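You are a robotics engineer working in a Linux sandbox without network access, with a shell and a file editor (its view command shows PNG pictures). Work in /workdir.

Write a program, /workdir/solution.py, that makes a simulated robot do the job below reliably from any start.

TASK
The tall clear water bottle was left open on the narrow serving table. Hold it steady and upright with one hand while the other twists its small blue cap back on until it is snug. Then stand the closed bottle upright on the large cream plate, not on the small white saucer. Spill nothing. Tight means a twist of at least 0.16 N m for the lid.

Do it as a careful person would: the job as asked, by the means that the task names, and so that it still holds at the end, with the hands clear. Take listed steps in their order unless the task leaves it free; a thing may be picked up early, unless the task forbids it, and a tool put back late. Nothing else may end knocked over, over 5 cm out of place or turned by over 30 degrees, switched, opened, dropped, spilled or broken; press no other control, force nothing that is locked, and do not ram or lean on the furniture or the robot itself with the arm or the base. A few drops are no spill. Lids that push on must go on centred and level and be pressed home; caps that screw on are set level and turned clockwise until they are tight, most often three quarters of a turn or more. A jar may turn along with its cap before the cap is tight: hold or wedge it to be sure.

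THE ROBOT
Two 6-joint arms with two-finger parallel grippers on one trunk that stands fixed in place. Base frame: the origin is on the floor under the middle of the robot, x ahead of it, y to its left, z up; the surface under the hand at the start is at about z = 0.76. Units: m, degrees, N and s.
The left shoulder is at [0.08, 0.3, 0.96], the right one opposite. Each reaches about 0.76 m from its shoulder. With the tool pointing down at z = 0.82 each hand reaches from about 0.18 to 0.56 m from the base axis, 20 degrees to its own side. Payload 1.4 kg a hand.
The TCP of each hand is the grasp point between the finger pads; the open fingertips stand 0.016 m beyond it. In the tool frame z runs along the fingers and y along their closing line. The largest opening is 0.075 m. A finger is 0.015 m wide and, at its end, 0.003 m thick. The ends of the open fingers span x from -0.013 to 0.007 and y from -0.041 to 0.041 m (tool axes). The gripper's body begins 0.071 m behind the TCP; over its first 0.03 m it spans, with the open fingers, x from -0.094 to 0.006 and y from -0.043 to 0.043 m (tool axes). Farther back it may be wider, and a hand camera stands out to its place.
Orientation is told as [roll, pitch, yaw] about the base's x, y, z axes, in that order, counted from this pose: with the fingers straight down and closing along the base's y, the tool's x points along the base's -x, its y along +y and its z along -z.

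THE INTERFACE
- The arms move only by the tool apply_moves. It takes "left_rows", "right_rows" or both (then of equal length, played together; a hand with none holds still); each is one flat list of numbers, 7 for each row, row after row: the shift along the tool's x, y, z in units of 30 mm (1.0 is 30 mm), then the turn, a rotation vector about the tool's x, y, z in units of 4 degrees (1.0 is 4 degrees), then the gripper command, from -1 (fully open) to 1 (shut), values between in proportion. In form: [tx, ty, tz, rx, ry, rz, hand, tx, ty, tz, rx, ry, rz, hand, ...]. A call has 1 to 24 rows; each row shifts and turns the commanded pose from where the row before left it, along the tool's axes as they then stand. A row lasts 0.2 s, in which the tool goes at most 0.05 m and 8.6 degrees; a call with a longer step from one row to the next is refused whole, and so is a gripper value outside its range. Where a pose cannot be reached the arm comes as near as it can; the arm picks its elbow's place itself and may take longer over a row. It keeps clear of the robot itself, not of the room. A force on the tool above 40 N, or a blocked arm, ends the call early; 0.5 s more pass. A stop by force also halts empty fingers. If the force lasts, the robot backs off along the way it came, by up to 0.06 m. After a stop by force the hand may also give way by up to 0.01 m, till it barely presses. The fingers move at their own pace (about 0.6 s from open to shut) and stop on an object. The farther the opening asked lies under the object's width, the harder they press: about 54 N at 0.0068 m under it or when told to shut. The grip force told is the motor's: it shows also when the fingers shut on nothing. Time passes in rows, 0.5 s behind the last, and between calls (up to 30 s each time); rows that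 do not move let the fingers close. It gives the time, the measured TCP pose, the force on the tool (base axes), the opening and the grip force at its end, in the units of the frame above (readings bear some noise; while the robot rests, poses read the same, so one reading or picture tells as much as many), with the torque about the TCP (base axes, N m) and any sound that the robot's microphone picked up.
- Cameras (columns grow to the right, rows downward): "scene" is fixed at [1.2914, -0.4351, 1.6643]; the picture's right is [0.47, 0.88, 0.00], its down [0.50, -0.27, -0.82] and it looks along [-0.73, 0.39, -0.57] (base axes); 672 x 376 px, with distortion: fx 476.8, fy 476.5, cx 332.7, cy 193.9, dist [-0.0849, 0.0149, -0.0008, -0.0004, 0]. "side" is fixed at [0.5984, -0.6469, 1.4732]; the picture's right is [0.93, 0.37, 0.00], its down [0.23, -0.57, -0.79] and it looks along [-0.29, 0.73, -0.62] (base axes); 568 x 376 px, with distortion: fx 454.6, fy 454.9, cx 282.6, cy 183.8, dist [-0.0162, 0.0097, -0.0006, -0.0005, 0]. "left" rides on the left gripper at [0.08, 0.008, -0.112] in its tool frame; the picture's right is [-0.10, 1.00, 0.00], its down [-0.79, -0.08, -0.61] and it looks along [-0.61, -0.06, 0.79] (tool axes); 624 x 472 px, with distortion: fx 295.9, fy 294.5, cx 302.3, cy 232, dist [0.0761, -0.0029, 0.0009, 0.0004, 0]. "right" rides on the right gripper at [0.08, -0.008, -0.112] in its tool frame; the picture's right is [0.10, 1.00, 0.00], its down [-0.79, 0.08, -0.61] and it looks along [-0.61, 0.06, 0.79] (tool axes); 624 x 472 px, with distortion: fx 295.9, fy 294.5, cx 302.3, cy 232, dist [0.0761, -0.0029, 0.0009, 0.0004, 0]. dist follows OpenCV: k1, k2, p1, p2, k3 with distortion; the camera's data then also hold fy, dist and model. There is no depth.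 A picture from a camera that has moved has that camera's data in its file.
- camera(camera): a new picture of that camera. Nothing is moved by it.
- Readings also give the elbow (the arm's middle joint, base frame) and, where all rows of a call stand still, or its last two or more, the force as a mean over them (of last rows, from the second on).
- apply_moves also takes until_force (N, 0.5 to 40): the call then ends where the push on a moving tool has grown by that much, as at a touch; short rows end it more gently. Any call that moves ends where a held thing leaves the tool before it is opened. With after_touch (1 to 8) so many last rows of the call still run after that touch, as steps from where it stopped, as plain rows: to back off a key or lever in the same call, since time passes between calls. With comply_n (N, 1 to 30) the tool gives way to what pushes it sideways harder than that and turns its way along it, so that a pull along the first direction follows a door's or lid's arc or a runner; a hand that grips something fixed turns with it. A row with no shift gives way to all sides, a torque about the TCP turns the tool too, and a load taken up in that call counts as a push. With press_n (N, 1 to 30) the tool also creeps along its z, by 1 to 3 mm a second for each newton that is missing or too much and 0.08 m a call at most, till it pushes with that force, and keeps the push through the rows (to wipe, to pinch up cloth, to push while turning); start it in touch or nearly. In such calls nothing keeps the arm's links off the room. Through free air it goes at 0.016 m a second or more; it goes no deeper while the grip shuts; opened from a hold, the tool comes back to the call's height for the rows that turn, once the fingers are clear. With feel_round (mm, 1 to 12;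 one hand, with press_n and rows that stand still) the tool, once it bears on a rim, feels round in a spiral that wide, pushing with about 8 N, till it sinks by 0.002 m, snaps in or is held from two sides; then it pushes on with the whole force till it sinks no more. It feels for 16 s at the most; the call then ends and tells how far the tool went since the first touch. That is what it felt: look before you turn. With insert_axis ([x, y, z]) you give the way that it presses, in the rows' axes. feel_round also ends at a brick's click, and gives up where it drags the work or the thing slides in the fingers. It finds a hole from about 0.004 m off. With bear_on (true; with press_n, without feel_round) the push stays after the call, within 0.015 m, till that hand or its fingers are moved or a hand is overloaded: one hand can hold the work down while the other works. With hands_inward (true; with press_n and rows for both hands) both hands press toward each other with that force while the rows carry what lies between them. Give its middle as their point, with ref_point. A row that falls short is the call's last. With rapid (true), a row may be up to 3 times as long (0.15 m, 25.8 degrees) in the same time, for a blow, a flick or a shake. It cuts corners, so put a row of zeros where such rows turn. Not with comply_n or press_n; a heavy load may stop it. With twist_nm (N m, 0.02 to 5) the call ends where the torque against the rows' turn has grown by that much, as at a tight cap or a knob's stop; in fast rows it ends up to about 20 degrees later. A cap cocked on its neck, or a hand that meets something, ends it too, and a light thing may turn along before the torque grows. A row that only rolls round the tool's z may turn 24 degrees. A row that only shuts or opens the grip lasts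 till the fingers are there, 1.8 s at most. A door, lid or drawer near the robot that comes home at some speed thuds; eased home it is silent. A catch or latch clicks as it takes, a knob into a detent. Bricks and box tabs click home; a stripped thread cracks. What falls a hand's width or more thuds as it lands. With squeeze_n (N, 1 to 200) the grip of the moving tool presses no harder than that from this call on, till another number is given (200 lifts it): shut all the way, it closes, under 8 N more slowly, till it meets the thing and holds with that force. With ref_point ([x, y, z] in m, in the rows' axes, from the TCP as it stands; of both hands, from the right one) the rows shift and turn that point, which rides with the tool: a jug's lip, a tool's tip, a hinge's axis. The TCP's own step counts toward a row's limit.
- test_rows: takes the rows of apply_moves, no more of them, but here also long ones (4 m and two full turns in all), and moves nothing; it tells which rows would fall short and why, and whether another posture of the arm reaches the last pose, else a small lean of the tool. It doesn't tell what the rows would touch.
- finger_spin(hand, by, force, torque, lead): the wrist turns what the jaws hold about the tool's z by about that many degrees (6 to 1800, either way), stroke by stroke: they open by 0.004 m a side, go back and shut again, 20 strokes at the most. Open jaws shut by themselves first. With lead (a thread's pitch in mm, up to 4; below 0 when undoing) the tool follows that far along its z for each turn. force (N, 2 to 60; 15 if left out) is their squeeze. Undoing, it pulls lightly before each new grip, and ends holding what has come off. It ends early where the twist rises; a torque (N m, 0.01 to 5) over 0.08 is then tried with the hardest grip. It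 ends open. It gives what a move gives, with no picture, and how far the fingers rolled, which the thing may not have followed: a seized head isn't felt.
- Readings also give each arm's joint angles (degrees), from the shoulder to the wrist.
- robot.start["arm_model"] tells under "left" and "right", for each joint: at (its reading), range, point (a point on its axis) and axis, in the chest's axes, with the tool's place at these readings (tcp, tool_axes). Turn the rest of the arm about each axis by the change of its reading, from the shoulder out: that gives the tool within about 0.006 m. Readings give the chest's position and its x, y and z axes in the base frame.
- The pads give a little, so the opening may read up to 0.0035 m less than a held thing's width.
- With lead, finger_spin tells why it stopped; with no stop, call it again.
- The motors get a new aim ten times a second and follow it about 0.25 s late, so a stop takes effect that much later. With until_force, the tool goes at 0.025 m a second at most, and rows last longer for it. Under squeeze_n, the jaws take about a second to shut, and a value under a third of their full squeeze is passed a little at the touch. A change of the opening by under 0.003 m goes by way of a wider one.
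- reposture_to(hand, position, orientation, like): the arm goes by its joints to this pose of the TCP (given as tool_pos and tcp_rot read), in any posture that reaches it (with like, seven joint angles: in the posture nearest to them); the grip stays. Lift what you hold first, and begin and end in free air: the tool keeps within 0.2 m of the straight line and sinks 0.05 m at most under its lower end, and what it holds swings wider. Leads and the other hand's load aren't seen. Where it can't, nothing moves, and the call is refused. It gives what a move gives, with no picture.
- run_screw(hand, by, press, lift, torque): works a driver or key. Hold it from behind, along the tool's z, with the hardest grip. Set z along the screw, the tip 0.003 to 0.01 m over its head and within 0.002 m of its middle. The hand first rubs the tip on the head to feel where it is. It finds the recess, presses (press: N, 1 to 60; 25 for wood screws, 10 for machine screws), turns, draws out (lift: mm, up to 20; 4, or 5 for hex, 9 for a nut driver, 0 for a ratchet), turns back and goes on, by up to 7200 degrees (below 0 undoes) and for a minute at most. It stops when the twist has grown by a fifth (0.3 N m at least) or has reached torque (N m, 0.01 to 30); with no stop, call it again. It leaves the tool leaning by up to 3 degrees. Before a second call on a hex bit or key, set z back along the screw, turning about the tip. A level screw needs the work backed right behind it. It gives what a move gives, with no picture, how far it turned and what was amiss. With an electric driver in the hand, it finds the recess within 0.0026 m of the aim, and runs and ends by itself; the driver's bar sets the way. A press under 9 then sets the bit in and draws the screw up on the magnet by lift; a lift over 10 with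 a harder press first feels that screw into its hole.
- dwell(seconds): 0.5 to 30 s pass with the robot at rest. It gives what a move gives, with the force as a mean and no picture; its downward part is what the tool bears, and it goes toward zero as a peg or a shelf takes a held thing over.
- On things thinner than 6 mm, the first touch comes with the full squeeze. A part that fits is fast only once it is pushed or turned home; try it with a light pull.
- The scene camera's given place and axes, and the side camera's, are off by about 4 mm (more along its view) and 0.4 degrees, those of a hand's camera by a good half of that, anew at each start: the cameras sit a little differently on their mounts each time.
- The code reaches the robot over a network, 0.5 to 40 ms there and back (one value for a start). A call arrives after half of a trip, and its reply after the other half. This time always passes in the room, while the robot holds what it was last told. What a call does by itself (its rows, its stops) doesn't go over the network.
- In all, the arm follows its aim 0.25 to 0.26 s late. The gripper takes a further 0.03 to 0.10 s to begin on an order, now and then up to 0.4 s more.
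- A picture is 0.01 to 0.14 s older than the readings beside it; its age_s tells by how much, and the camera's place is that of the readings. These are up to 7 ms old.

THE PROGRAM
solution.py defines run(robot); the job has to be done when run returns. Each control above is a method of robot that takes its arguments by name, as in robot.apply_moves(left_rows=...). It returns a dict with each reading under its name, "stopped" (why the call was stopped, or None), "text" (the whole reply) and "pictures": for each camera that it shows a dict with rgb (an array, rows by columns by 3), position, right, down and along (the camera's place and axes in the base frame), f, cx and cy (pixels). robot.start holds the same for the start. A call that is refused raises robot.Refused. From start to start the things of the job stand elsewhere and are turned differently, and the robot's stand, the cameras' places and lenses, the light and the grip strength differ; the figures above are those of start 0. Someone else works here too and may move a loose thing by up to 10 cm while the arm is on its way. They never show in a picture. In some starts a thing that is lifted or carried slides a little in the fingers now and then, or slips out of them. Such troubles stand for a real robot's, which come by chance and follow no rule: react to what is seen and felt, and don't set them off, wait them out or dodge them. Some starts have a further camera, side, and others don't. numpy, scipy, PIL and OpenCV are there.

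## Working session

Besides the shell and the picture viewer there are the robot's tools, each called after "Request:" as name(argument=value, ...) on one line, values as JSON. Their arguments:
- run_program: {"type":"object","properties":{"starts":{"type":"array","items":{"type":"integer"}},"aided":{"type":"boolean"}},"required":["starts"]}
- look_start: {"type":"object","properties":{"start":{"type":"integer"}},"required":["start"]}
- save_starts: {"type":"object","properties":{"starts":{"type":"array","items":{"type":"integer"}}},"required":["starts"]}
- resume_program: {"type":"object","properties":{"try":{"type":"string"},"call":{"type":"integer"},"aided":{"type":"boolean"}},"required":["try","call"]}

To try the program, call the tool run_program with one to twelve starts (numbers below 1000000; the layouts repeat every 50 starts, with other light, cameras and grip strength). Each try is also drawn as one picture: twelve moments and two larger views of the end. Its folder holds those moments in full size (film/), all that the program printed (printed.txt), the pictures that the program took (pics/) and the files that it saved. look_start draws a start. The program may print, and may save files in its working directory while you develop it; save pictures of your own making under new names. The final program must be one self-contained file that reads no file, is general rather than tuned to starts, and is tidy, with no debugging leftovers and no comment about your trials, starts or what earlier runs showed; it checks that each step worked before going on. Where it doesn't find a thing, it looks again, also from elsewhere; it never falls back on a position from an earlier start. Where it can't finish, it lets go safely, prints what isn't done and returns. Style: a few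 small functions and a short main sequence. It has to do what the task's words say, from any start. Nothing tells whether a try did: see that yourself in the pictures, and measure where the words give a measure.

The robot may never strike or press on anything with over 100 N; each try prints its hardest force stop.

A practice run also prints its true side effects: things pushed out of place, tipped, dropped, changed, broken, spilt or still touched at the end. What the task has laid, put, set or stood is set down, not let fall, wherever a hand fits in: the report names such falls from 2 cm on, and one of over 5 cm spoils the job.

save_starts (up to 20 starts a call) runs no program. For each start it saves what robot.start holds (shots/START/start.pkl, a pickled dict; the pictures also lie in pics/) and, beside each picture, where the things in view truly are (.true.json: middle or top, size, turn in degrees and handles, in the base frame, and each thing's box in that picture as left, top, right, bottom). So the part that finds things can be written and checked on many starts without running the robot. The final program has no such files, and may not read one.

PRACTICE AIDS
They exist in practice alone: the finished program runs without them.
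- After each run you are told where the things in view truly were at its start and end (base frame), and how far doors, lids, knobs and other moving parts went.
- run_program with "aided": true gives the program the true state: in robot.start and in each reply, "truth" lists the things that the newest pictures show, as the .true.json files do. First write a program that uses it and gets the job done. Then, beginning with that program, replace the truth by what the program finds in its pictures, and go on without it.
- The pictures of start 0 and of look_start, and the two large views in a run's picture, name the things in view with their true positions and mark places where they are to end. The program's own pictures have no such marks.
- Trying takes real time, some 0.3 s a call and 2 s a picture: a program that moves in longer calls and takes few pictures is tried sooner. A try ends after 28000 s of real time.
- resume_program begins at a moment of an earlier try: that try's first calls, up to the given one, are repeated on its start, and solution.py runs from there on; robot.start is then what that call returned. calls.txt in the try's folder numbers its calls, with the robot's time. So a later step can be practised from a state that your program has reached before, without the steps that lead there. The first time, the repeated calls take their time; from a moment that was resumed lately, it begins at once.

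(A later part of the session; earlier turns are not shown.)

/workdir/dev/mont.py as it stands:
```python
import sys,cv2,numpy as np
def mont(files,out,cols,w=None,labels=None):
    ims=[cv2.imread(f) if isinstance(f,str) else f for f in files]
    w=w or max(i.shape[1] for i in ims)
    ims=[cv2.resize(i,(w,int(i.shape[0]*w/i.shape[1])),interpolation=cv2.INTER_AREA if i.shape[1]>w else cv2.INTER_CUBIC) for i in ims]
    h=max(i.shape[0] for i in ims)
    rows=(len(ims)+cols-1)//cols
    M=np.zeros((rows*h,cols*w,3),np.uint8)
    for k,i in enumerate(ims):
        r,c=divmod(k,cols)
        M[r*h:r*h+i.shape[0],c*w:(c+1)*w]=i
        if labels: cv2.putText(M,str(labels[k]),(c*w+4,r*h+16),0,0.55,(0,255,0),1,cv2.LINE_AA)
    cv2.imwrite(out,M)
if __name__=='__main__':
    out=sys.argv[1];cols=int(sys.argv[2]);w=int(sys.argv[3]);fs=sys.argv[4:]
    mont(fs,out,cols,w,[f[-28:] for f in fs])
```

Request:
run_program(starts=[7024,7025,7026,7027,7028,7029,7030,7031,7032,7033,7034,7035])

```text
start 7024: the program ran to its end; ended at 339 s after 323 calls; force stops 0; side effects: none; picture: runs/086_start7024/film.png
truly, at the start (base frame, m): water bottle middle [0.575, 0.04, 0.866], turned 93.0 degrees; side plate middle [0.364, 0.363, 0.77], turned 55.0 degrees; cloth napkin middle [0.724, 0.369, 0.768]; lid middle [0.669, -0.061, 0.766], turned -45.0 degrees; paper tissue middle [0.498, 0.655, 0.763]
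truly, at the end (base frame, m): water bottle middle [0.369, 0.367, 0.873], turned 177.0 degrees; side plate middle [0.364, 0.363, 0.77], turned 55.0 degrees; lid middle [0.369, 0.367, 0.976], turned 151.0 degrees
The cap is tight after 268 degrees, with 0.45 N m at the wrist.
Done: the closed bottle stands on the plate.

start 7025: the program ran to its end; ended at 263 s after 216 calls; force stops 0; side effects: none; picture: runs/086_start7025/film.png
truly, at the start (base frame, m): water bottle middle [0.549, -0.29, 0.866], turned -70.0 degrees; side plate middle [0.41, 0.31, 0.77], turned -177.0 degrees; lid middle [0.48, -0.347, 0.766], turned -90.0 degrees
truly, at the end (base frame, m): water bottle middle [0.418, 0.317, 0.873], turned 31.0 degrees; side plate middle [0.41, 0.31, 0.77], turned -177.0 degrees; lid middle [0.418, 0.317, 0.976], turned 108.0 degrees
The cap is tight after 273 degrees, with 0.49 N m at the wrist.
Done: the closed bottle stands on the plate.

start 7026: the program ran to its end; ended at 280 s after 226 calls; force stops 0; side effects: none; picture: runs/086_start7026/film.png
truly, at the start (base frame, m): water bottle middle [0.37, -0.515, 0.866], turned -73.0 degrees; side plate middle [0.495, 0.108, 0.77], turned 55.0 degrees; lid middle [0.48, -0.567, 0.766], turned -90.0 degrees
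truly, at the end (base frame, m): water bottle middle [0.498, 0.114, 0.873], turned 25.0 degrees; side plate middle [0.495, 0.108, 0.77], turned 55.0 degrees; lid middle [0.498, 0.114, 0.976], turned 90.0 degrees
The cap is tight after 264 degrees, with 0.45 N m at the wrist.
Done: the closed bottle stands on the plate.

start 7027: the program ran to its end; ended at 799 s after 621 calls; force stops 0; side effects: none; picture: runs/086_start7027/film.png
truly, at the start (base frame, m): water bottle middle [0.468, -0.13, 0.866], turned -60.0 degrees; side plate middle [0.545, 0.249, 0.77], turned -1.0 degrees; lid middle [0.55, -0.34, 0.766], turned -90.0 degrees; cloth napkin middle [0.823, -0.251, 0.768]
truly, at the end (base frame, m): water bottle middle [0.537, 0.243, 0.873], turned -21.0 degrees; side plate middle [0.545, 0.249, 0.77], turned -1.0 degrees; lid middle [0.537, 0.243, 0.976], turned 63.0 degrees
Trouble: the cap did not go onto the neck
The cap is tight after 273 degrees, with 0.49 N m at the wrist.
Trouble: the bottle has slid down in the hand
Trouble: the bottle has slid down in the hand
Trouble: the bottle has slid down in the hand
Trouble: the bottle has slid down in the hand
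Trouble: the bottle has slid down in the hand
Trouble: the bottle has slid down in the hand
Done: the closed bottle stands on the plate.

start 7028: the program ran to its end; ended at 360 s after 278 calls; force stops 0; side effects: none; picture: runs/086_start7028/film.png
truly, at the start (base frame, m): water bottle middle [0.543, -0.504, 0.866], turned 117.0 degrees; side plate middle [0.457, 0.17, 0.77], turned -24.0 degrees; lid middle [0.48, -0.587, 0.766], turned -90.0 degrees
truly, at the end (base frame, m): water bottle middle [0.452, 0.172, 0.873], turned -137.0 degrees; side plate middle [0.457, 0.17, 0.77], turned -24.0 degrees; lid middle [0.452, 0.172, 0.976], turned 103.0 degrees
The cap is tight after 274 degrees, with 0.50 N m at the wrist.
Trouble: the bottle has slid down in the hand
Done: the closed bottle stands on the plate.

start 7029: the program ran to its end; ended at 267 s after 215 calls; force stops 0; side effects: none; picture: runs/086_start7029/film.png
truly, at the start (base frame, m): water bottle middle [0.47, -0.31, 0.866], turned -20.0 degrees; side plate middle [0.399, 0.143, 0.77], turned 176.0 degrees; lid middle [0.48, -0.446, 0.766], turned -90.0 degrees
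truly, at the end (base frame, m): water bottle middle [0.405, 0.135, 0.873], turned -7.0 degrees; side plate middle [0.399, 0.143, 0.77], turned 176.0 degrees; lid middle [0.405, 0.135, 0.976], turned 29.0 degrees
The cap is tight after 274 degrees, with 0.42 N m at the wrist.
Done: the closed bottle stands on the plate.

start 7030: the program ran to its end; ended at 264 s after 221 calls; force stops 0; side effects: none; picture: runs/086_start7030/film.png
truly, at the start (base frame, m): water bottle middle [0.529, -0.138, 0.866], turned -117.0 degrees; side plate middle [0.421, 0.246, 0.77], turned 117.0 degrees; lid middle [0.48, -0.307, 0.766], turned -90.0 degrees; cloth napkin middle [0.823, -0.251, 0.768]
truly, at the end (base frame, m): water bottle middle [0.423, 0.253, 0.873], turned -51.0 degrees; side plate middle [0.421, 0.246, 0.77], turned 117.0 degrees; lid middle [0.423, 0.253, 0.976], turned 98.0 degrees
The cap is tight after 264 degrees, with 0.43 N m at the wrist.
Done: the closed bottle stands on the plate.

start 7031: the program ran to its end; ended at 226 s after 192 calls; force stops 0; side effects: none; picture: runs/086_start7031/film.png
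truly, at the start (base frame, m): water bottle middle [0.446, -0.137, 0.866], turned 19.0 degrees; side plate middle [0.605, 0.228, 0.77], turned -151.0 degrees; lid middle [0.58, -0.292, 0.766], turned -90.0 degrees
truly, at the end (base frame, m): water bottle middle [0.627, 0.222, 0.873], turned 56.0 degrees; side plate middle [0.605, 0.228, 0.77], turned -151.0 degrees; lid middle [0.627, 0.222, 0.976], turned 62.0 degrees
The cap is tight after 274 degrees, with 0.59 N m at the wrist.
Done: the closed bottle stands on the plate.

start 7032: the program ran to its end; ended at 233 s after 193 calls; force stops 0; side effects: none; picture: runs/086_start7032/film.png
truly, at the start (base frame, m): water bottle middle [0.406, -0.194, 0.866], turned 73.0 degrees; side plate middle [0.403, 0.287, 0.77], turned 99.0 degrees; lid middle [0.446, -0.34, 0.766], turned -90.0 degrees; cloth napkin middle [0.823, -0.251, 0.768]
truly, at the end (base frame, m): water bottle middle [0.415, 0.281, 0.873], turned 175.0 degrees; side plate middle [0.403, 0.287, 0.77], turned 99.0 degrees
The cap is tight after 277 degrees, with 0.42 N m at the wrist.
Done: the closed bottle stands on the plate.

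start 7033: the program ran to its end; ended at 267 s after 240 calls; force stops 0; side effects: none; picture: runs/086_start7033/film.png
truly, at the start (base frame, m): water bottle middle [0.528, -0.107, 0.866], turned -36.0 degrees; side plate middle [0.46, 0.39, 0.77], turned -77.0 degrees; lid middle [0.48, -0.204, 0.766], turned -90.0 degrees; cloth napkin middle [0.823, -0.251, 0.768]
truly, at the end (base frame, m): water bottle middle [0.478, 0.387, 0.873], turned 42.0 degrees; side plate middle [0.46, 0.39, 0.77], turned -77.0 degrees; lid middle [0.478, 0.387, 0.976], turned 90.0 degrees
The cap is tight after 272 degrees, with 0.55 N m at the wrist.
Done: the closed bottle stands on the plate.

start 7034: the program ran to its end; ended at 243 s after 213 calls; force stops 0; side effects: none; picture: runs/086_start7034/film.png
truly, at the start (base frame, m): water bottle middle [0.49, -0.083, 0.866], turned 107.0 degrees; side plate middle [0.528, 0.342, 0.77], turned -5.0 degrees; lid middle [0.48, -0.265, 0.766], turned -90.0 degrees; cloth napkin middle [0.823, -0.301, 0.768]
truly, at the end (base frame, m): water bottle middle [0.536, 0.334, 0.873], turned 153.0 degrees; side plate middle [0.528, 0.342, 0.77], turned -5.0 degrees; lid middle [0.536, 0.334, 0.976], turned 68.0 degrees
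The cap is tight after 275 degrees, with 0.42 N m at the wrist.
Done: the closed bottle stands on the plate.

start 7035: the program ran to its end; ended at 220 s after 179 calls; force stops 0; side effects: none; picture: runs/086_start7035/film.png
truly, at the start (base frame, m): water bottle middle [0.43, -0.157, 0.866], turned -107.0 degrees; side plate middle [0.448, 0.359, 0.77], turned 157.0 degrees; lid middle [0.409, -0.34, 0.766], turned -90.0 degrees; cloth napkin middle [0.823, -0.251, 0.768]
truly, at the end (base frame, m): water bottle middle [0.46, 0.359, 0.873], turned -14.0 degrees; side plate middle [0.448, 0.359, 0.77], turned 157.0 degrees; lid middle [0.46, 0.359, 0.976], turned 124.0 degrees
The cap is tight after 273 degrees, with 0.51 N m at the wrist.
Done: the closed bottle stands on the plate.
```

Request:
run_program(starts=[7036,7037,7038,7039,7040,7041,7042,7043,7044,7045,7046,7047])

```text
start 7036: the program ran to its end; ended at 278 s after 227 calls; force stops 0; side effects: none; picture: runs/087_start7036/film.png
truly, at the start (base frame, m): water bottle middle [0.471, -0.186, 0.866], turned -131.0 degrees; side plate middle [0.455, 0.28, 0.77], turned 145.0 degrees; lid middle [0.519, -0.34, 0.766], turned -90.0 degrees; cloth napkin middle [0.823, -0.251, 0.768]
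truly, at the end (base frame, m): water bottle middle [0.462, 0.28, 0.873], turned -48.0 degrees; side plate middle [0.455, 0.28, 0.77], turned 145.0 degrees; lid middle [0.462, 0.28, 0.976], turned 107.0 degrees
The cap is tight after 271 degrees, with 0.42 N m at the wrist.
Trouble: the bottle slipped in the hand
Done: the closed bottle stands on the plate.

start 7037: the program ran to its end; ended at 230 s after 176 calls; force stops 0; side effects: none; picture: runs/087_start7037/film.png
truly, at the start (base frame, m): water bottle middle [0.388, -0.299, 0.866], turned 78.0 degrees; side plate middle [0.502, 0.114, 0.77], turned 162.0 degrees; lid middle [0.53, -0.497, 0.766], turned -90.0 degrees; cloth napkin middle [0.873, -0.251, 0.768]
truly, at the end (base frame, m): water bottle middle [0.524, 0.113, 0.873], turned 109.0 degrees; side plate middle [0.502, 0.114, 0.77], turned 162.0 degrees; lid middle [0.524, 0.113, 0.976], turned 73.0 degrees
The cap is tight after 263 degrees, with 0.44 N m at the wrist.
Done: the closed bottle stands on the plate.

start 7038: the program ran to its end; ended at 231 s after 195 calls; force stops 0; side effects: none; picture: runs/087_start7038/film.png
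truly, at the start (base frame, m): water bottle middle [0.433, -0.15, 0.866], turned -57.0 degrees; side plate middle [0.436, 0.168, 0.77], turned 101.0 degrees; lid middle [0.43, -0.364, 0.766], turned -90.0 degrees; cloth napkin middle [0.773, -0.201, 0.768]
truly, at the end (base frame, m): water bottle middle [0.45, 0.192, 0.873], turned -2.0 degrees; side plate middle [0.436, 0.168, 0.77], turned 101.0 degrees; lid middle [0.45, 0.192, 0.976], turned 42.0 degrees
The cap is tight after 318 degrees, with 0.48 N m at the wrist.
Done: the closed bottle stands on the plate.

start 7039: the program ran to its end; ended at 224 s after 188 calls; force stops 0; side effects: none; picture: runs/087_start7039/film.png
truly, at the start (base frame, m): water bottle middle [0.484, -0.123, 0.866], turned 55.0 degrees; side plate middle [0.442, 0.361, 0.77], turned 146.0 degrees; lid middle [0.547, -0.34, 0.766], turned -90.0 degrees; cloth napkin middle [0.823, -0.251, 0.768]
truly, at the end (base frame, m): water bottle middle [0.429, 0.35, 0.873], turned 140.0 degrees; side plate middle [0.442, 0.361, 0.77], turned 146.0 degrees; lid middle [0.429, 0.35, 0.976], turned 116.0 degrees
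The cap is tight after 270 degrees, with 0.43 N m at the wrist.
Done: the closed bottle stands on the plate.

start 7040: the program ran to its end; ended at 219 s after 185 calls; force stops 0; side effects: none; picture: runs/087_start7040/film.png
truly, at the start (base frame, m): water bottle middle [0.343, -0.111, 0.866], turned -53.0 degrees; side plate middle [0.469, 0.213, 0.77], turned 120.0 degrees; lid middle [0.48, -0.263, 0.766], turned -90.0 degrees; cloth napkin middle [0.823, -0.251, 0.768]
truly, at the end (base frame, m): water bottle middle [0.473, 0.2, 0.873], turned 18.0 degrees; side plate middle [0.469, 0.213, 0.77], turned 120.0 degrees; lid middle [0.473, 0.2, 0.976], turned 100.0 degrees
The cap is tight after 274 degrees, with 0.64 N m at the wrist.
Done: the closed bottle stands on the plate.

start 7041: the program ran to its end; ended at 233 s after 182 calls; force stops 0; side effects: none; picture: runs/087_start7041/film.png
truly, at the start (base frame, m): water bottle middle [0.421, -0.32, 0.866], turned 132.0 degrees; side plate middle [0.465, 0.063, 0.77], turned -4.0 degrees; lid middle [0.48, -0.435, 0.766], turned -90.0 degrees
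truly, at the end (base frame, m): water bottle middle [0.464, 0.057, 0.873], turned 162.0 degrees; side plate middle [0.465, 0.063, 0.77], turned -4.0 degrees; lid middle [0.464, 0.057, 0.976], turned 60.0 degrees
The cap is tight after 275 degrees, with 0.66 N m at the wrist.
Done: the closed bottle stands on the plate.

start 7042: the program ran to its end; ended at 232 s after 185 calls; force stops 0; side effects: none; picture: runs/087_start7042/film.png
truly, at the start (base frame, m): water bottle middle [0.46, -0.292, 0.866], turned -130.0 degrees; side plate middle [0.389, 0.248, 0.77], turned -4.0 degrees; lid middle [0.43, -0.498, 0.766], turned -90.0 degrees
truly, at the end (base frame, m): water bottle middle [0.4, 0.255, 0.873], turned -39.0 degrees; side plate middle [0.389, 0.248, 0.77], turned -3.0 degrees; lid middle [0.4, 0.255, 0.976], turned 122.0 degrees
The cap is tight after 271 degrees, with 0.54 N m at the wrist.
Done: the closed bottle stands on the plate.

start 7043: the program ran to its end; ended at 296 s after 239 calls; force stops 0; side effects: none; picture: runs/087_start7043/film.png
truly, at the start (base frame, m): water bottle middle [0.474, -0.208, 0.866], turned -46.0 degrees; side plate middle [0.5, 0.191, 0.77], turned -59.0 degrees; lid middle [0.443, -0.34, 0.766], turned -90.0 degrees; cloth napkin middle [0.823, -0.251, 0.768]
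truly, at the end (base frame, m): water bottle middle [0.507, 0.203, 0.873], turned -22.0 degrees; side plate middle [0.5, 0.191, 0.77], turned -59.0 degrees; lid middle [0.507, 0.203, 0.976], turned 48.0 degrees
The cap is tight after 270 degrees, with 0.42 N m at the wrist.
Trouble: the bottle slipped in the hand
Trouble: the bottle slipped in the hand
Done: the closed bottle stands on the plate.

start 7044: the program ran to its end; ended at 277 s after 204 calls; force stops 0; side effects: none; picture: runs/087_start7044/film.png
truly, at the start (base frame, m): water bottle middle [0.345, -0.586, 0.866], turned -7.0 degrees; side plate middle [0.395, 0.091, 0.77], turned -115.0 degrees; lid middle [0.43, -0.539, 0.766], turned -90.0 degrees
truly, at the end (base frame, m): water bottle middle [0.388, 0.086, 0.873], turned 74.0 degrees; side plate middle [0.395, 0.091, 0.77], turned -115.0 degrees; lid middle [0.388, 0.086, 0.976], turned 55.0 degrees
The cap is tight after 272 degrees, with 0.54 N m at the wrist.
Done: the closed bottle stands on the plate.

start 7045: the program ran to its end; ended at 231 s after 187 calls; force stops 0; side effects: none; picture: runs/087_start7045/film.png
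truly, at the start (base frame, m): water bottle middle [0.392, -0.226, 0.866], turned -20.0 degrees; side plate middle [0.468, 0.324, 0.77], turned 161.0 degrees; lid middle [0.48, -0.244, 0.766], turned -90.0 degrees; cloth napkin middle [0.823, -0.301, 0.768]
truly, at the end (base frame, m): water bottle middle [0.469, 0.323, 0.873], turned 71.0 degrees; side plate middle [0.468, 0.324, 0.77], turned 161.0 degrees; lid middle [0.469, 0.323, 0.976], turned 105.0 degrees
The cap is tight after 271 degrees, with 0.42 N m at the wrist.
Done: the closed bottle stands on the plate.

start 7046: the program ran to its end; ended at 307 s after 268 calls; force stops 0; side effects: none; picture: runs/087_start7046/film.png
truly, at the start (base frame, m): water bottle middle [0.467, 0.014, 0.866], turned -110.0 degrees; side plate middle [0.124, 0.58, 0.77], turned -2.0 degrees; lid middle [0.617, 0.062, 0.766], turned -45.0 degrees; cloth napkin middle [0.759, 0.405, 0.768]; paper tissue middle [0.533, 0.69, 0.763]
truly, at the end (base frame, m): water bottle middle [0.123, 0.565, 0.873], turned 49.0 degrees; side plate middle [0.124, 0.58, 0.77], turned -2.0 degrees; lid middle [0.123, 0.565, 0.976], turned -175.0 degrees
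The cap is tight after 271 degrees, with 0.53 N m at the wrist.
Done: the closed bottle stands on the plate.

start 7047: the program ran to its end; ended at 236 s after 210 calls; force stops 0; side effects: none; picture: runs/087_start7047/film.png
truly, at the start (base frame, m): water bottle middle [0.453, -0.025, 0.866], turned 49.0 degrees; side plate middle [0.457, 0.233, 0.77], turned -46.0 degrees; lid middle [0.48, -0.254, 0.766], turned -90.0 degrees; cloth napkin middle [0.823, -0.251, 0.768]
truly, at the end (base frame, m): water bottle middle [0.453, 0.229, 0.873], turned 109.0 degrees; side plate middle [0.457, 0.233, 0.77], turned -46.0 degrees; lid middle [0.453, 0.229, 0.976], turned 88.0 degrees
The cap is tight after 270 degrees, with 0.65 N m at the wrist.
Done: the closed bottle stands on the plate.
```

View /workdir/runs/086_start7032/film.png

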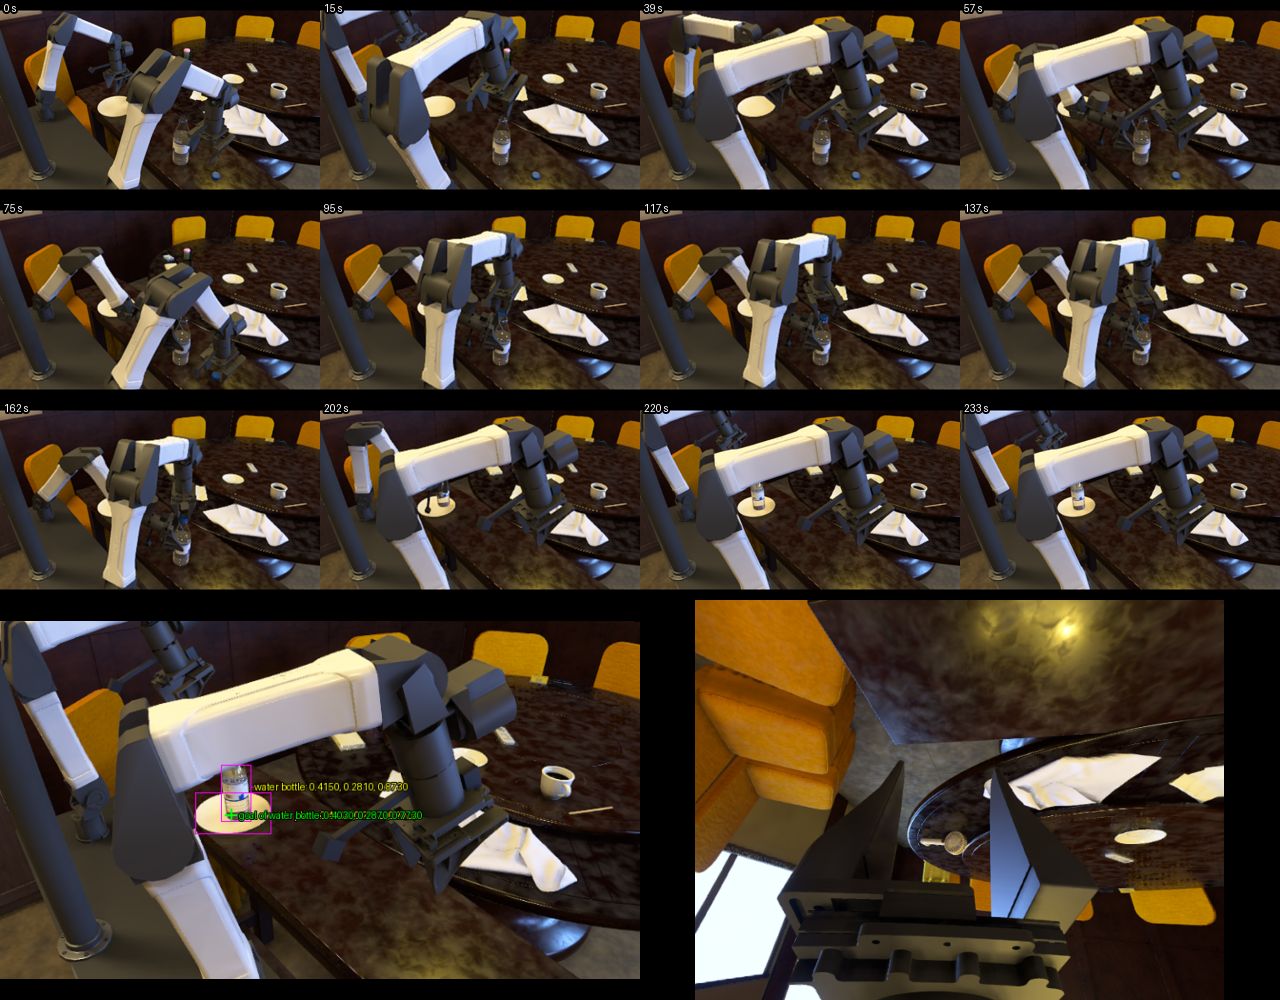

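View /workdir/runs/085_start7023/film.png

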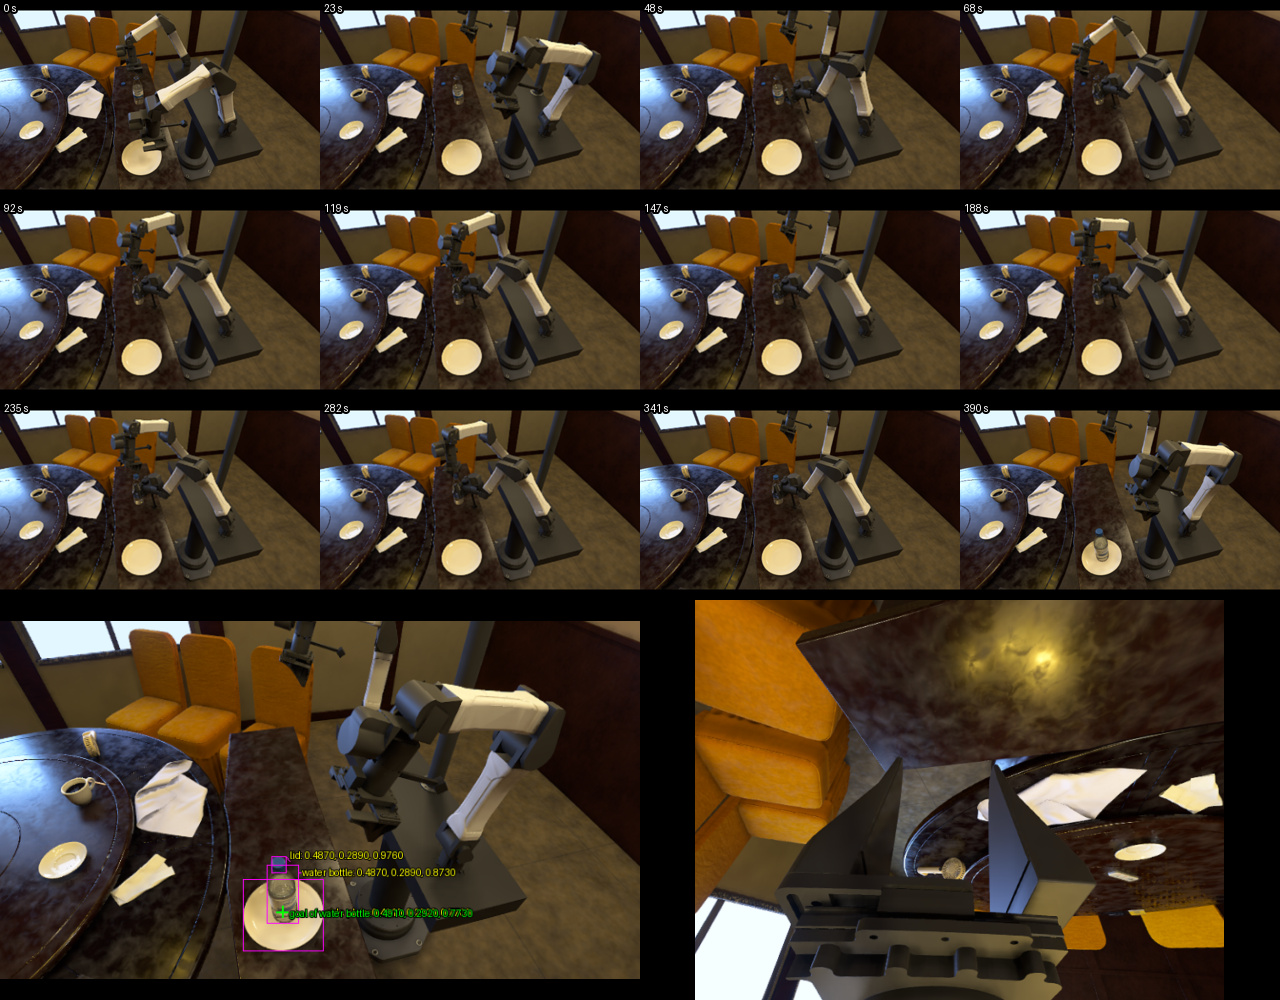

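View /workdir/runs/086_start7027/film.png

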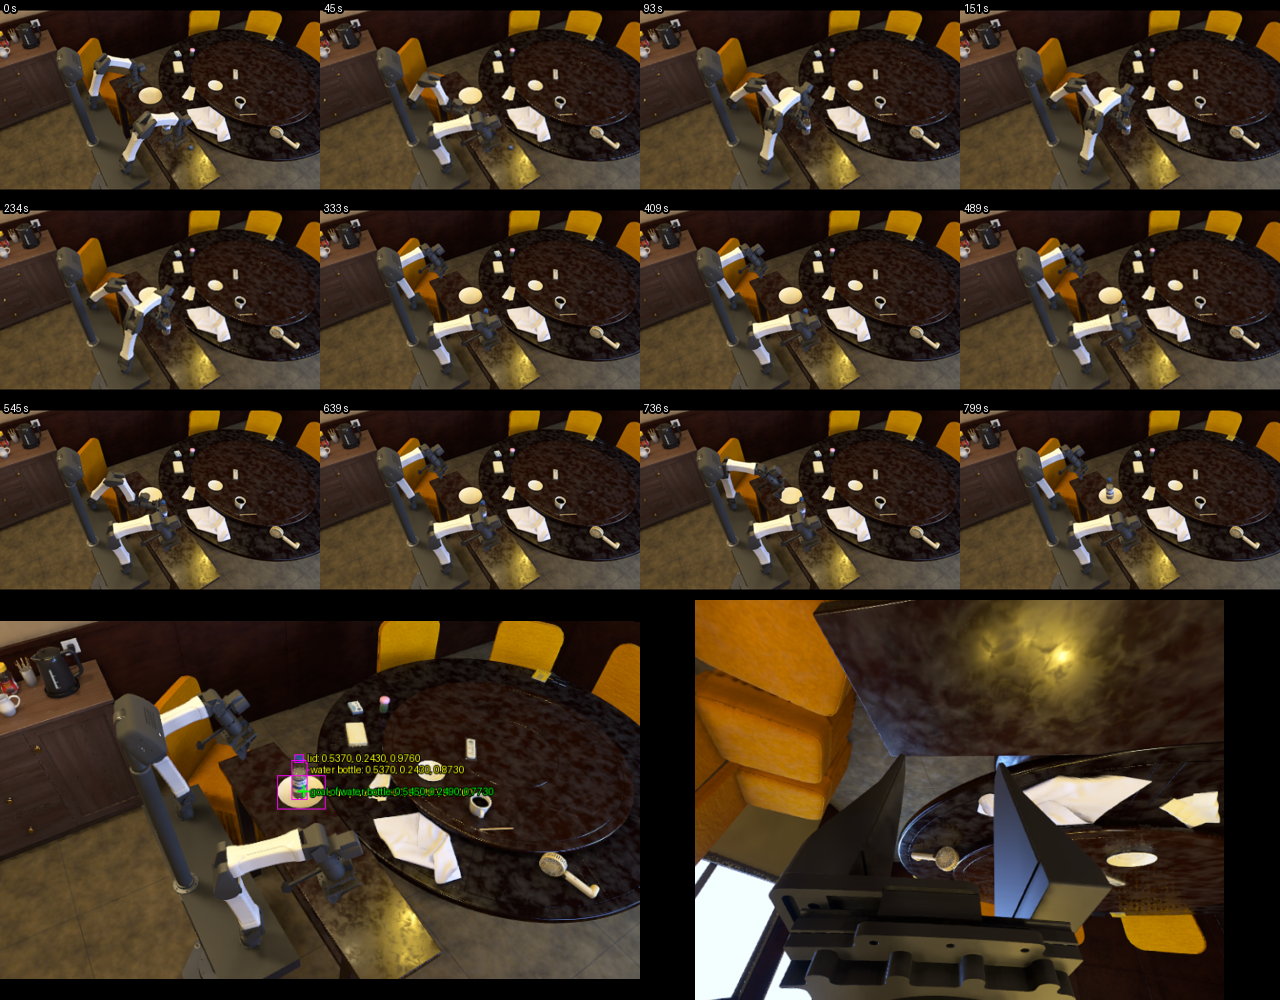

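```bash
cd /workdir; cmp solution.py dev/final_v3.py && echo same; cat dev/t58.py; cat dev/pm.py; ls runs/085_start7023/pics | head -20; head -30 runs/085_start7023/calls.txt
```

```text
same
from lib import *
import sys
run=sys.argv[1]; a,b=int(sys.argv[2]),int(sys.argv[3])
C,S=pickle.load(open(f'/workdir/runs/{run}/calls.pkl','rb'))
aim=np.array(S['right_tool_pos']); R=Rotation.from_euler('xyz',S['right_tcp_rot'],degrees=True).as_matrix()@TOOL_DOWN
prev=np.array(S["right_tool_pos"])
for n,who,name,k,r in C:
    rows=np.array(k.get('right_rows',[])).reshape(-1,7)
    d=np.zeros(3)
    for row in rows:
        d=d+R@row[:3]*.03; R=R@turn(row[3:6]*4)
    if a<=n<=b:
        T={t['name']:t for t in r.get('truth') or []}
        print(n,who,len(rows),'cmd',fmt(d*1e3,1),'went',fmt((np.array(r['right_tool_pos'])-prev)*1e3,1),'pos',r['right_tool_pos'],'F',r['right_wrist_force'],'J',r['right_joint angles'],r['stopped'])
    prev=np.array(r['right_tool_pos'])
import sys,glob,cv2,numpy as np; sys.path.insert(0,'/workdir/dev')
from mont import mont
run=sys.argv[1]; cols=int(sys.argv[2]); w=int(sys.argv[3]); a,b=int(sys.argv[4]),int(sys.argv[5]); cam=sys.argv[6]
box=eval(sys.argv[7]) if len(sys.argv)>7 else None
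F=[f for f in sorted(glob.glob(f'/workdir/runs/{run}/pics/*_{cam}.png')) if a<=int(f.split('/')[-1][:3])<=b]
ims=[cv2.imread(f) for f in F]
if box: ims=[im[box[1]:box[3],box[0]:box[2]] for im in ims]
mont([(255*(im/255)**.65).astype(np.uint8) for im in ims],'/workdir/dev/o.png',cols,w,[f.split('/')[-1][:-4] for f in F]);print(len(F))
000_left.json
000_left.png
000_right.json
000_right.png
000_scene.json
000_scene.png
000_side.json
000_side.png
008_scene.json
008_scene.png
009_side.json
009_side.png
011_right.json
011_right.png
014_right.json
014_right.png
016_right.json
016_right.png
018_left.json
018_left.png
1 1.2 s apply_moves
2 3.2 s apply_moves
3 4.8 s apply_moves
4 6.0 s apply_moves
5 8.0 s apply_moves
6 9.2 s apply_moves
7 9.2 s camera
8 9.3 s camera
9 13.1 s apply_moves
10 13.1 s camera
11 15.4 s apply_moves
12 15.4 s camera
13 17.7 s apply_moves
14 17.7 s camera
15 20.4 s apply_moves
16 20.4 s camera
17 23.1 s apply_moves
18 23.1 s camera
19 32.7 s apply_moves
20 33.5 s apply_moves
21 34.3 s apply_moves
22 39.5 s apply_moves
23 39.5 s camera
24 39.6 s camera
25 39.7 s camera
26 44.5 s apply_moves
27 44.5 s camera
28 47.9 s apply_moves
29 48.7 s apply_moves
30 48.7 s camera
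```

```bash
cd /workdir/dev; ls ../runs/086_start7032/pics/*.png | tail -12; timeout 100 python pm.py 086_start7032 3 420 170 999 left; cp o.png o2.png; timeout 100 python pm.py 085_start7023 6 260 95 270 right; ls ../runs/085_start7023/pics/*_right.png | xargs -n1 basename | tr '\n' ' '
```

```text
../runs/086_start7032/pics/194_left.png
../runs/086_start7032/pics/196_left.png
../runs/086_start7032/pics/197_scene.png
../runs/086_start7032/pics/198_side.png
../runs/086_start7032/pics/203_left.png
../runs/086_start7032/pics/208_scene.png
../runs/086_start7032/pics/209_side.png
../runs/086_start7032/pics/210_scene.png
../runs/086_start7032/pics/211_side.png
../runs/086_start7032/pics/213_left.png
../runs/086_start7032/pics/215_left.png
../runs/086_start7032/pics/217_left.png
16
23
000_right.png 011_right.png 014_right.png 016_right.png 053_right.png 056_right.png 059_right.png 062_right.png 075_right.png 076_right.png 080_right.png 086_right.png 095_right.png 101_right.png 106_right.png 111_right.png 118_right.png 125_right.png 148_right.png 151_right.png 166_right.png 169_right.png 184_right.png 187_right.png 202_right.png 205_right.png 226_right.png 229_right.png 234_right.png 238_right.png 246_right.png 251_right.png 256_right.png 263_right.png 269_right.png 274_right.png 279_right.png 
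```

View /workdir/dev/o2.png

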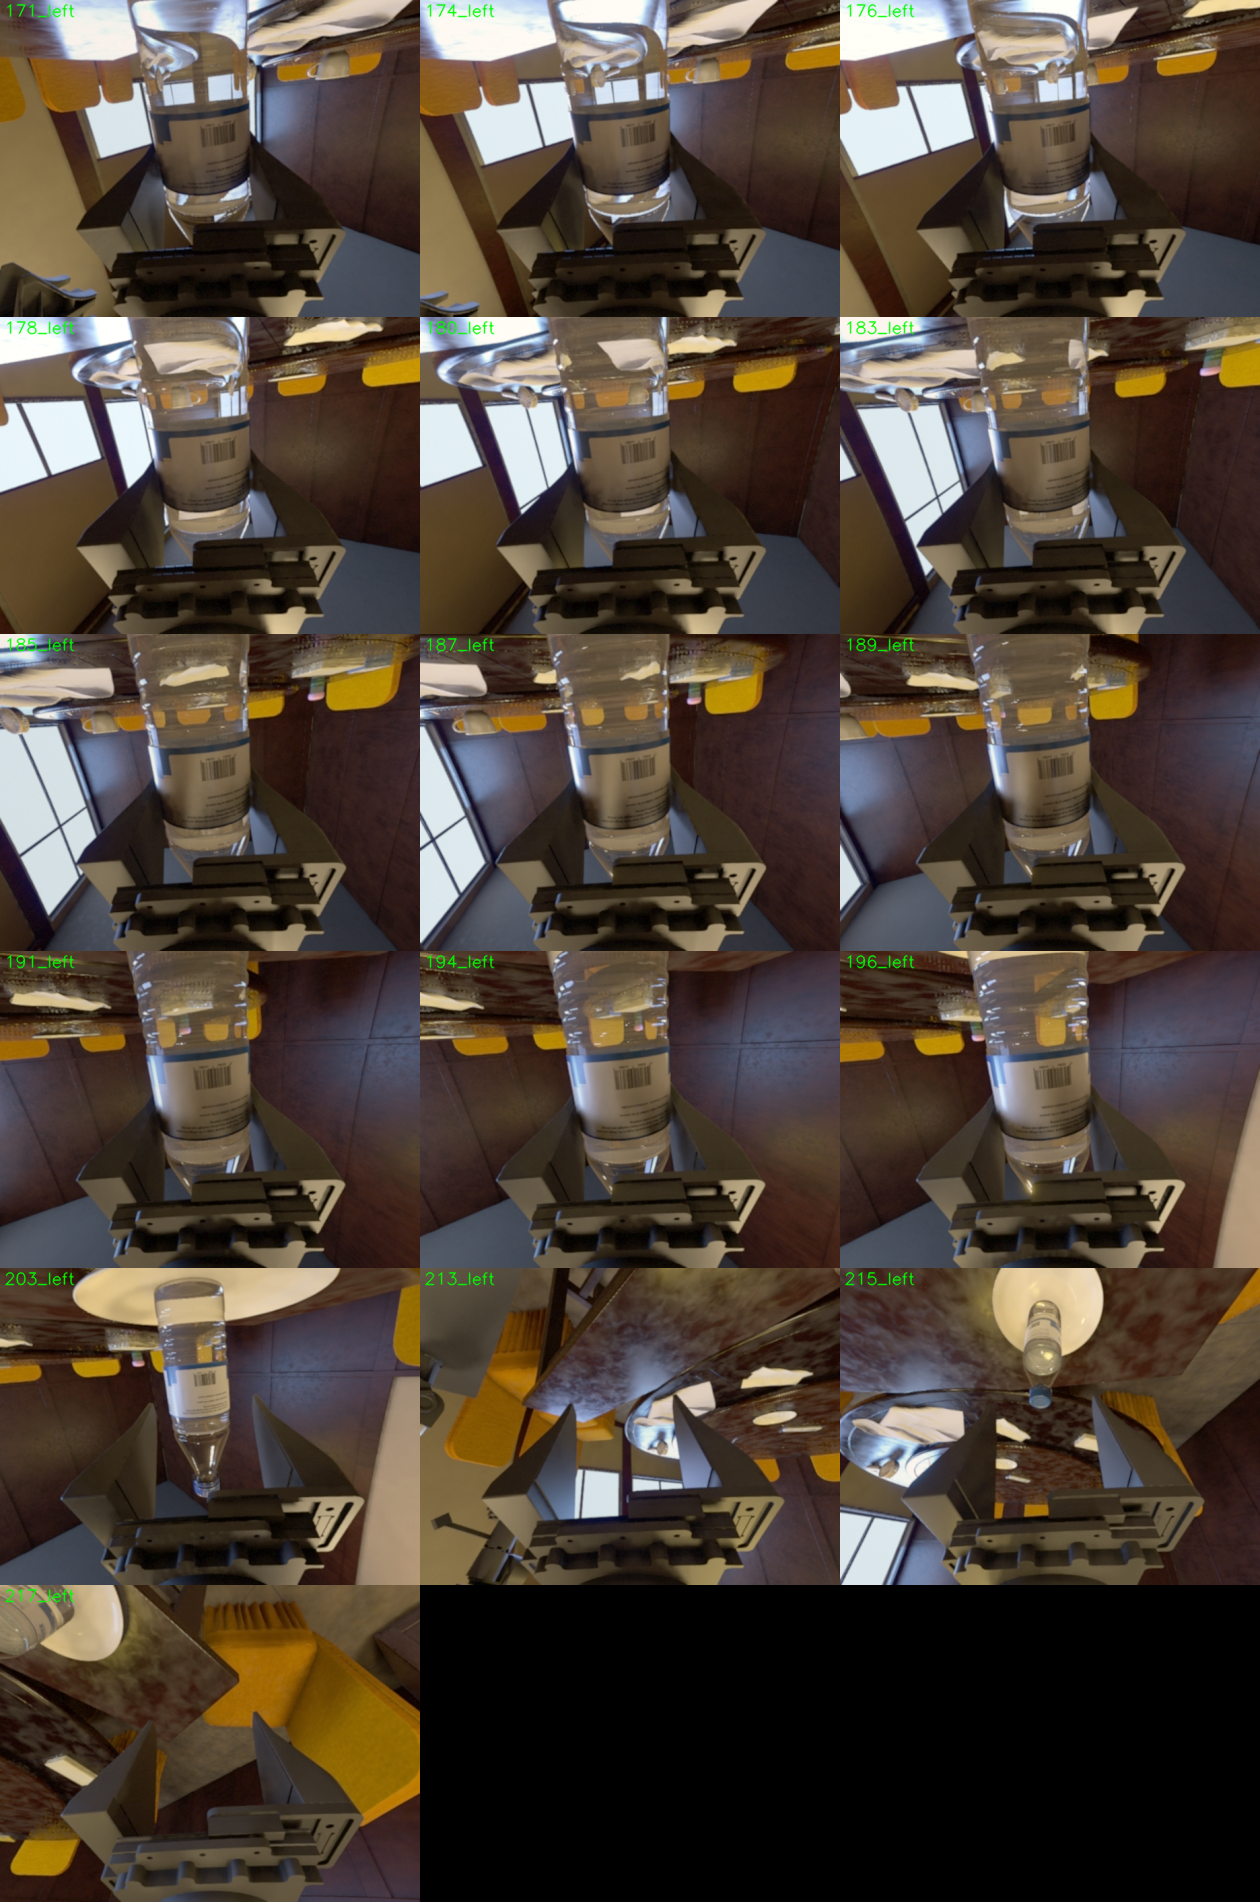

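View /workdir/dev/o.png

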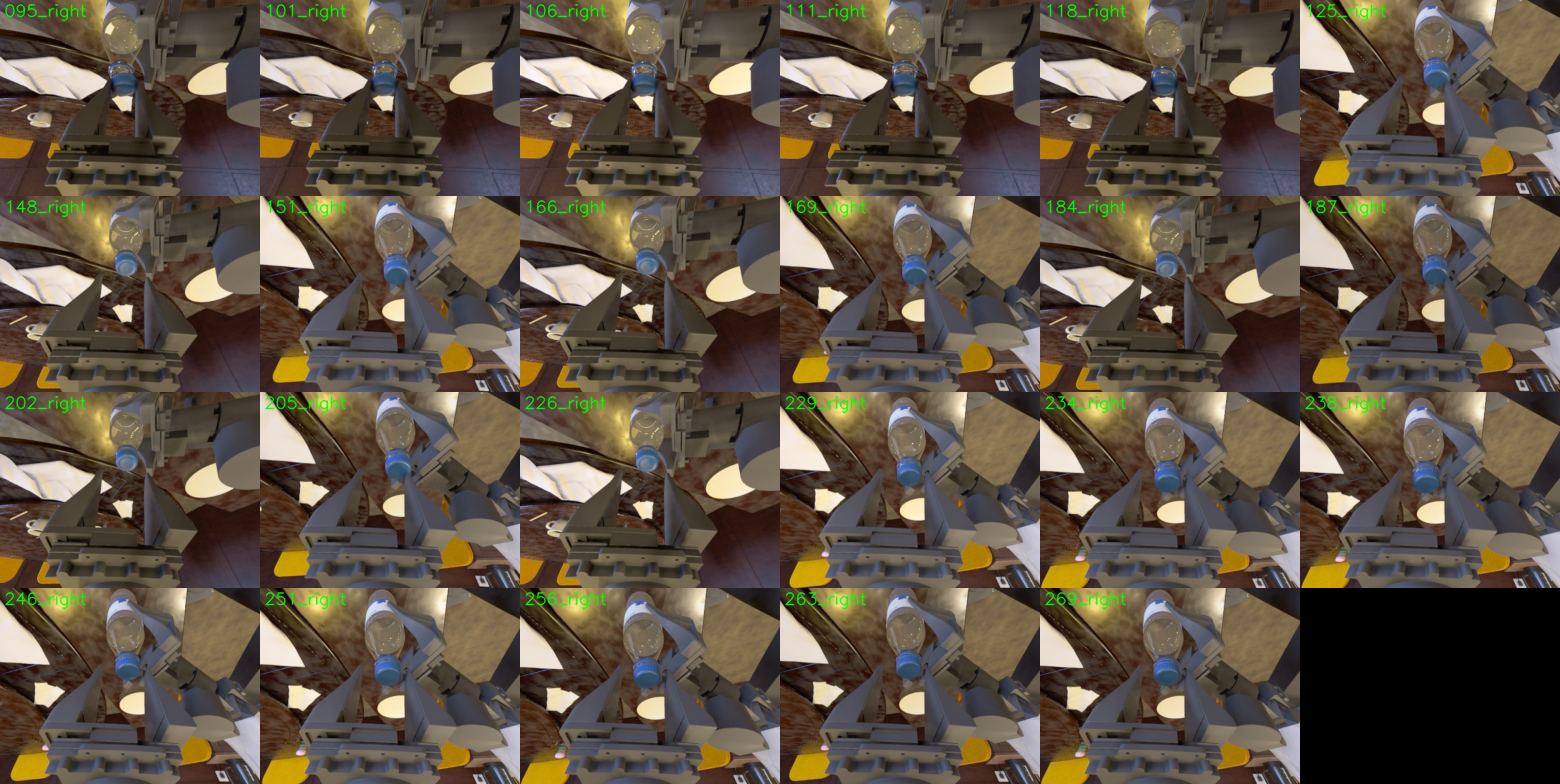

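```bash
cd /workdir/dev; timeout 100 python pm.py 086_start7027 8 200 250 999 left; cat build.sh; cat dbg.py; sed -n 105,150p ../runs/085_start7023/calls.txt | tr '\n' ';'; ./build.sh
```

```text
56
#!/bin/sh
cd /workdir/dev; cat p0_head.py p1_arm.py p2_see.py p3_job.py $1 dbg.py > ../solution.py; python -c "import ast;ast.parse(open('/workdir/solution.py').read())"


# ======== development wrapper (not part of the final program)
import pickle, sys, traceback
def fmt(v,n=3): return np.array2string(np.asarray(v,float),precision=n,suppress_small=True,floatmode='fixed',separator=',',max_line_width=200).replace(' ','')
SPY=None
class Spy:
    def __init__(s,robot):
        s.robot=robot; s.start=robot.start; s.Refused=robot.Refused; s.log=[]; s.T={}; s.last=robot.start; s.n=0; s.calls=[]
        s.take(robot.start)
    def take(s,r):
        for t in r.get('truth') or []: s.T[t['name']]=t
    def who(s):
        f=sys._getframe(2);n=[]
        while f and len(n)<8:
            n.append(f.f_code.co_name);f=f.f_back
        return [x for x in n if x not in('look','play','glide','move','reach','fingers','call','<listcomp>','<genexpr>','<lambda>','fixed_views')][0]
    def __getattr__(s,name):
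        def call(*a,**k):
            r=getattr(s.robot,name)(*a,**k); s.take(r); s.n+=1; who=s.who()
            if name=='camera':
                r2=dict(r);r2['reply']={x:y for x,y in s.last.items() if x not in('pictures','arm_model')};r2['T']=dict(s.T);r2['n']=s.n
                s.log.append((who,k['camera'],r2))
            else:
                s.last=r; s.calls.append((s.n,who,name,k,{x:y for x,y in r.items() if x not in('pictures','text')}))
                t=[l for l in r['text'].split('\n') if not l.startswith(('left','right','chest','time','head','stops so','stopped in'))]
                t+=[l[:40] for l in r['text'].split('\n') if 'out of reach' in l]
                if r['stopped'] and 'torque grew' not in r['stopped']: t.append(r['stopped'][:70])
                if t: note('TEXT',who,[x[:60] for x in t],show=True)
            return r
        return call
    def tr(s):
        return ' '.join(f"{k}{mm(s.T[n]['centre'])}t{s.T[n].get('tilt')}"+(f"y{s.T[n].get('yaw'):.0f}" if k=='C' else '') for k,n in(('B','water bottle'),('C','lid')) if n in s.T)
LOGF=open('notes.txt','w',buffering=1)
def note(*a,show=False):
  for f in [LOGF]+[sys.stdout]*show:
    print(f"[{SPY.n} p{len(SPY.log)-1}]",*[fmt(x) if isinstance(x,np.ndarray) else (round(float(x),2) if isinstance(x,(float,np.floating)) else x) for x in a],file=f)
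def truth(name): return np.array(SPY.T.get({'b':'water bottle','c':'lid','p':'side plate'}[name],{'centre':[0,0,0]})['centre'])
def mm(v): return fmt(np.asarray(v)*1e3,0).replace('.','')
def m1(v): return fmt(np.asarray(v)*1e3,1)
real_run=run
def run(robot):
    global SPY
    SPY=Spy(robot)
    try: real_run(SPY)
    except Exception: traceback.print_exc(file=sys.stdout)
    finally:
        pickle.dump(SPY.log,open('log.pkl','wb')); pickle.dump((SPY.calls,{k:v for k,v in robot.start.items() if k!='pictures'}),open('calls.pkl','wb'))
105 135.5 s apply_moves;106 135.5 s camera;107 136.8 s apply_moves;108 137.6 s apply_moves;109 138.3 s apply_moves;110 139.0 s apply_moves;111 139.8 s apply_moves;112 140.9 s apply_moves;113 142.5 s apply_moves;114 147.3 s apply_moves;115 152.7 s apply_moves;116 153.4 s apply_moves;117 154.2 s apply_moves;118 154.9 s apply_moves;119 155.7 s apply_moves;120 158.8 s apply_moves;121 164.9 s apply_moves;122 165.6 s apply_moves;123 166.4 s apply_moves;124 167.1 s apply_moves;125 167.2 s camera;126 169.0 s apply_moves;127 171.1 s apply_moves;128 171.1 s camera;129 172.5 s apply_moves;130 173.2 s apply_moves;131 174.0 s apply_moves;132 174.7 s apply_moves;133 175.4 s apply_moves;134 176.6 s apply_moves;135 178.0 s apply_moves;136 182.7 s apply_moves;137 188.2 s apply_moves;138 188.9 s apply_moves;139 189.6 s apply_moves;140 190.4 s apply_moves;141 190.4 s camera;142 192.1 s apply_moves;143 194.1 s apply_moves;144 194.2 s camera;145 195.5 s apply_moves;146 196.2 s apply_moves;147 197.2 s apply_moves;148 197.9 s apply_moves;149 198.6 s apply_moves;150 199.8 s apply_moves;
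```

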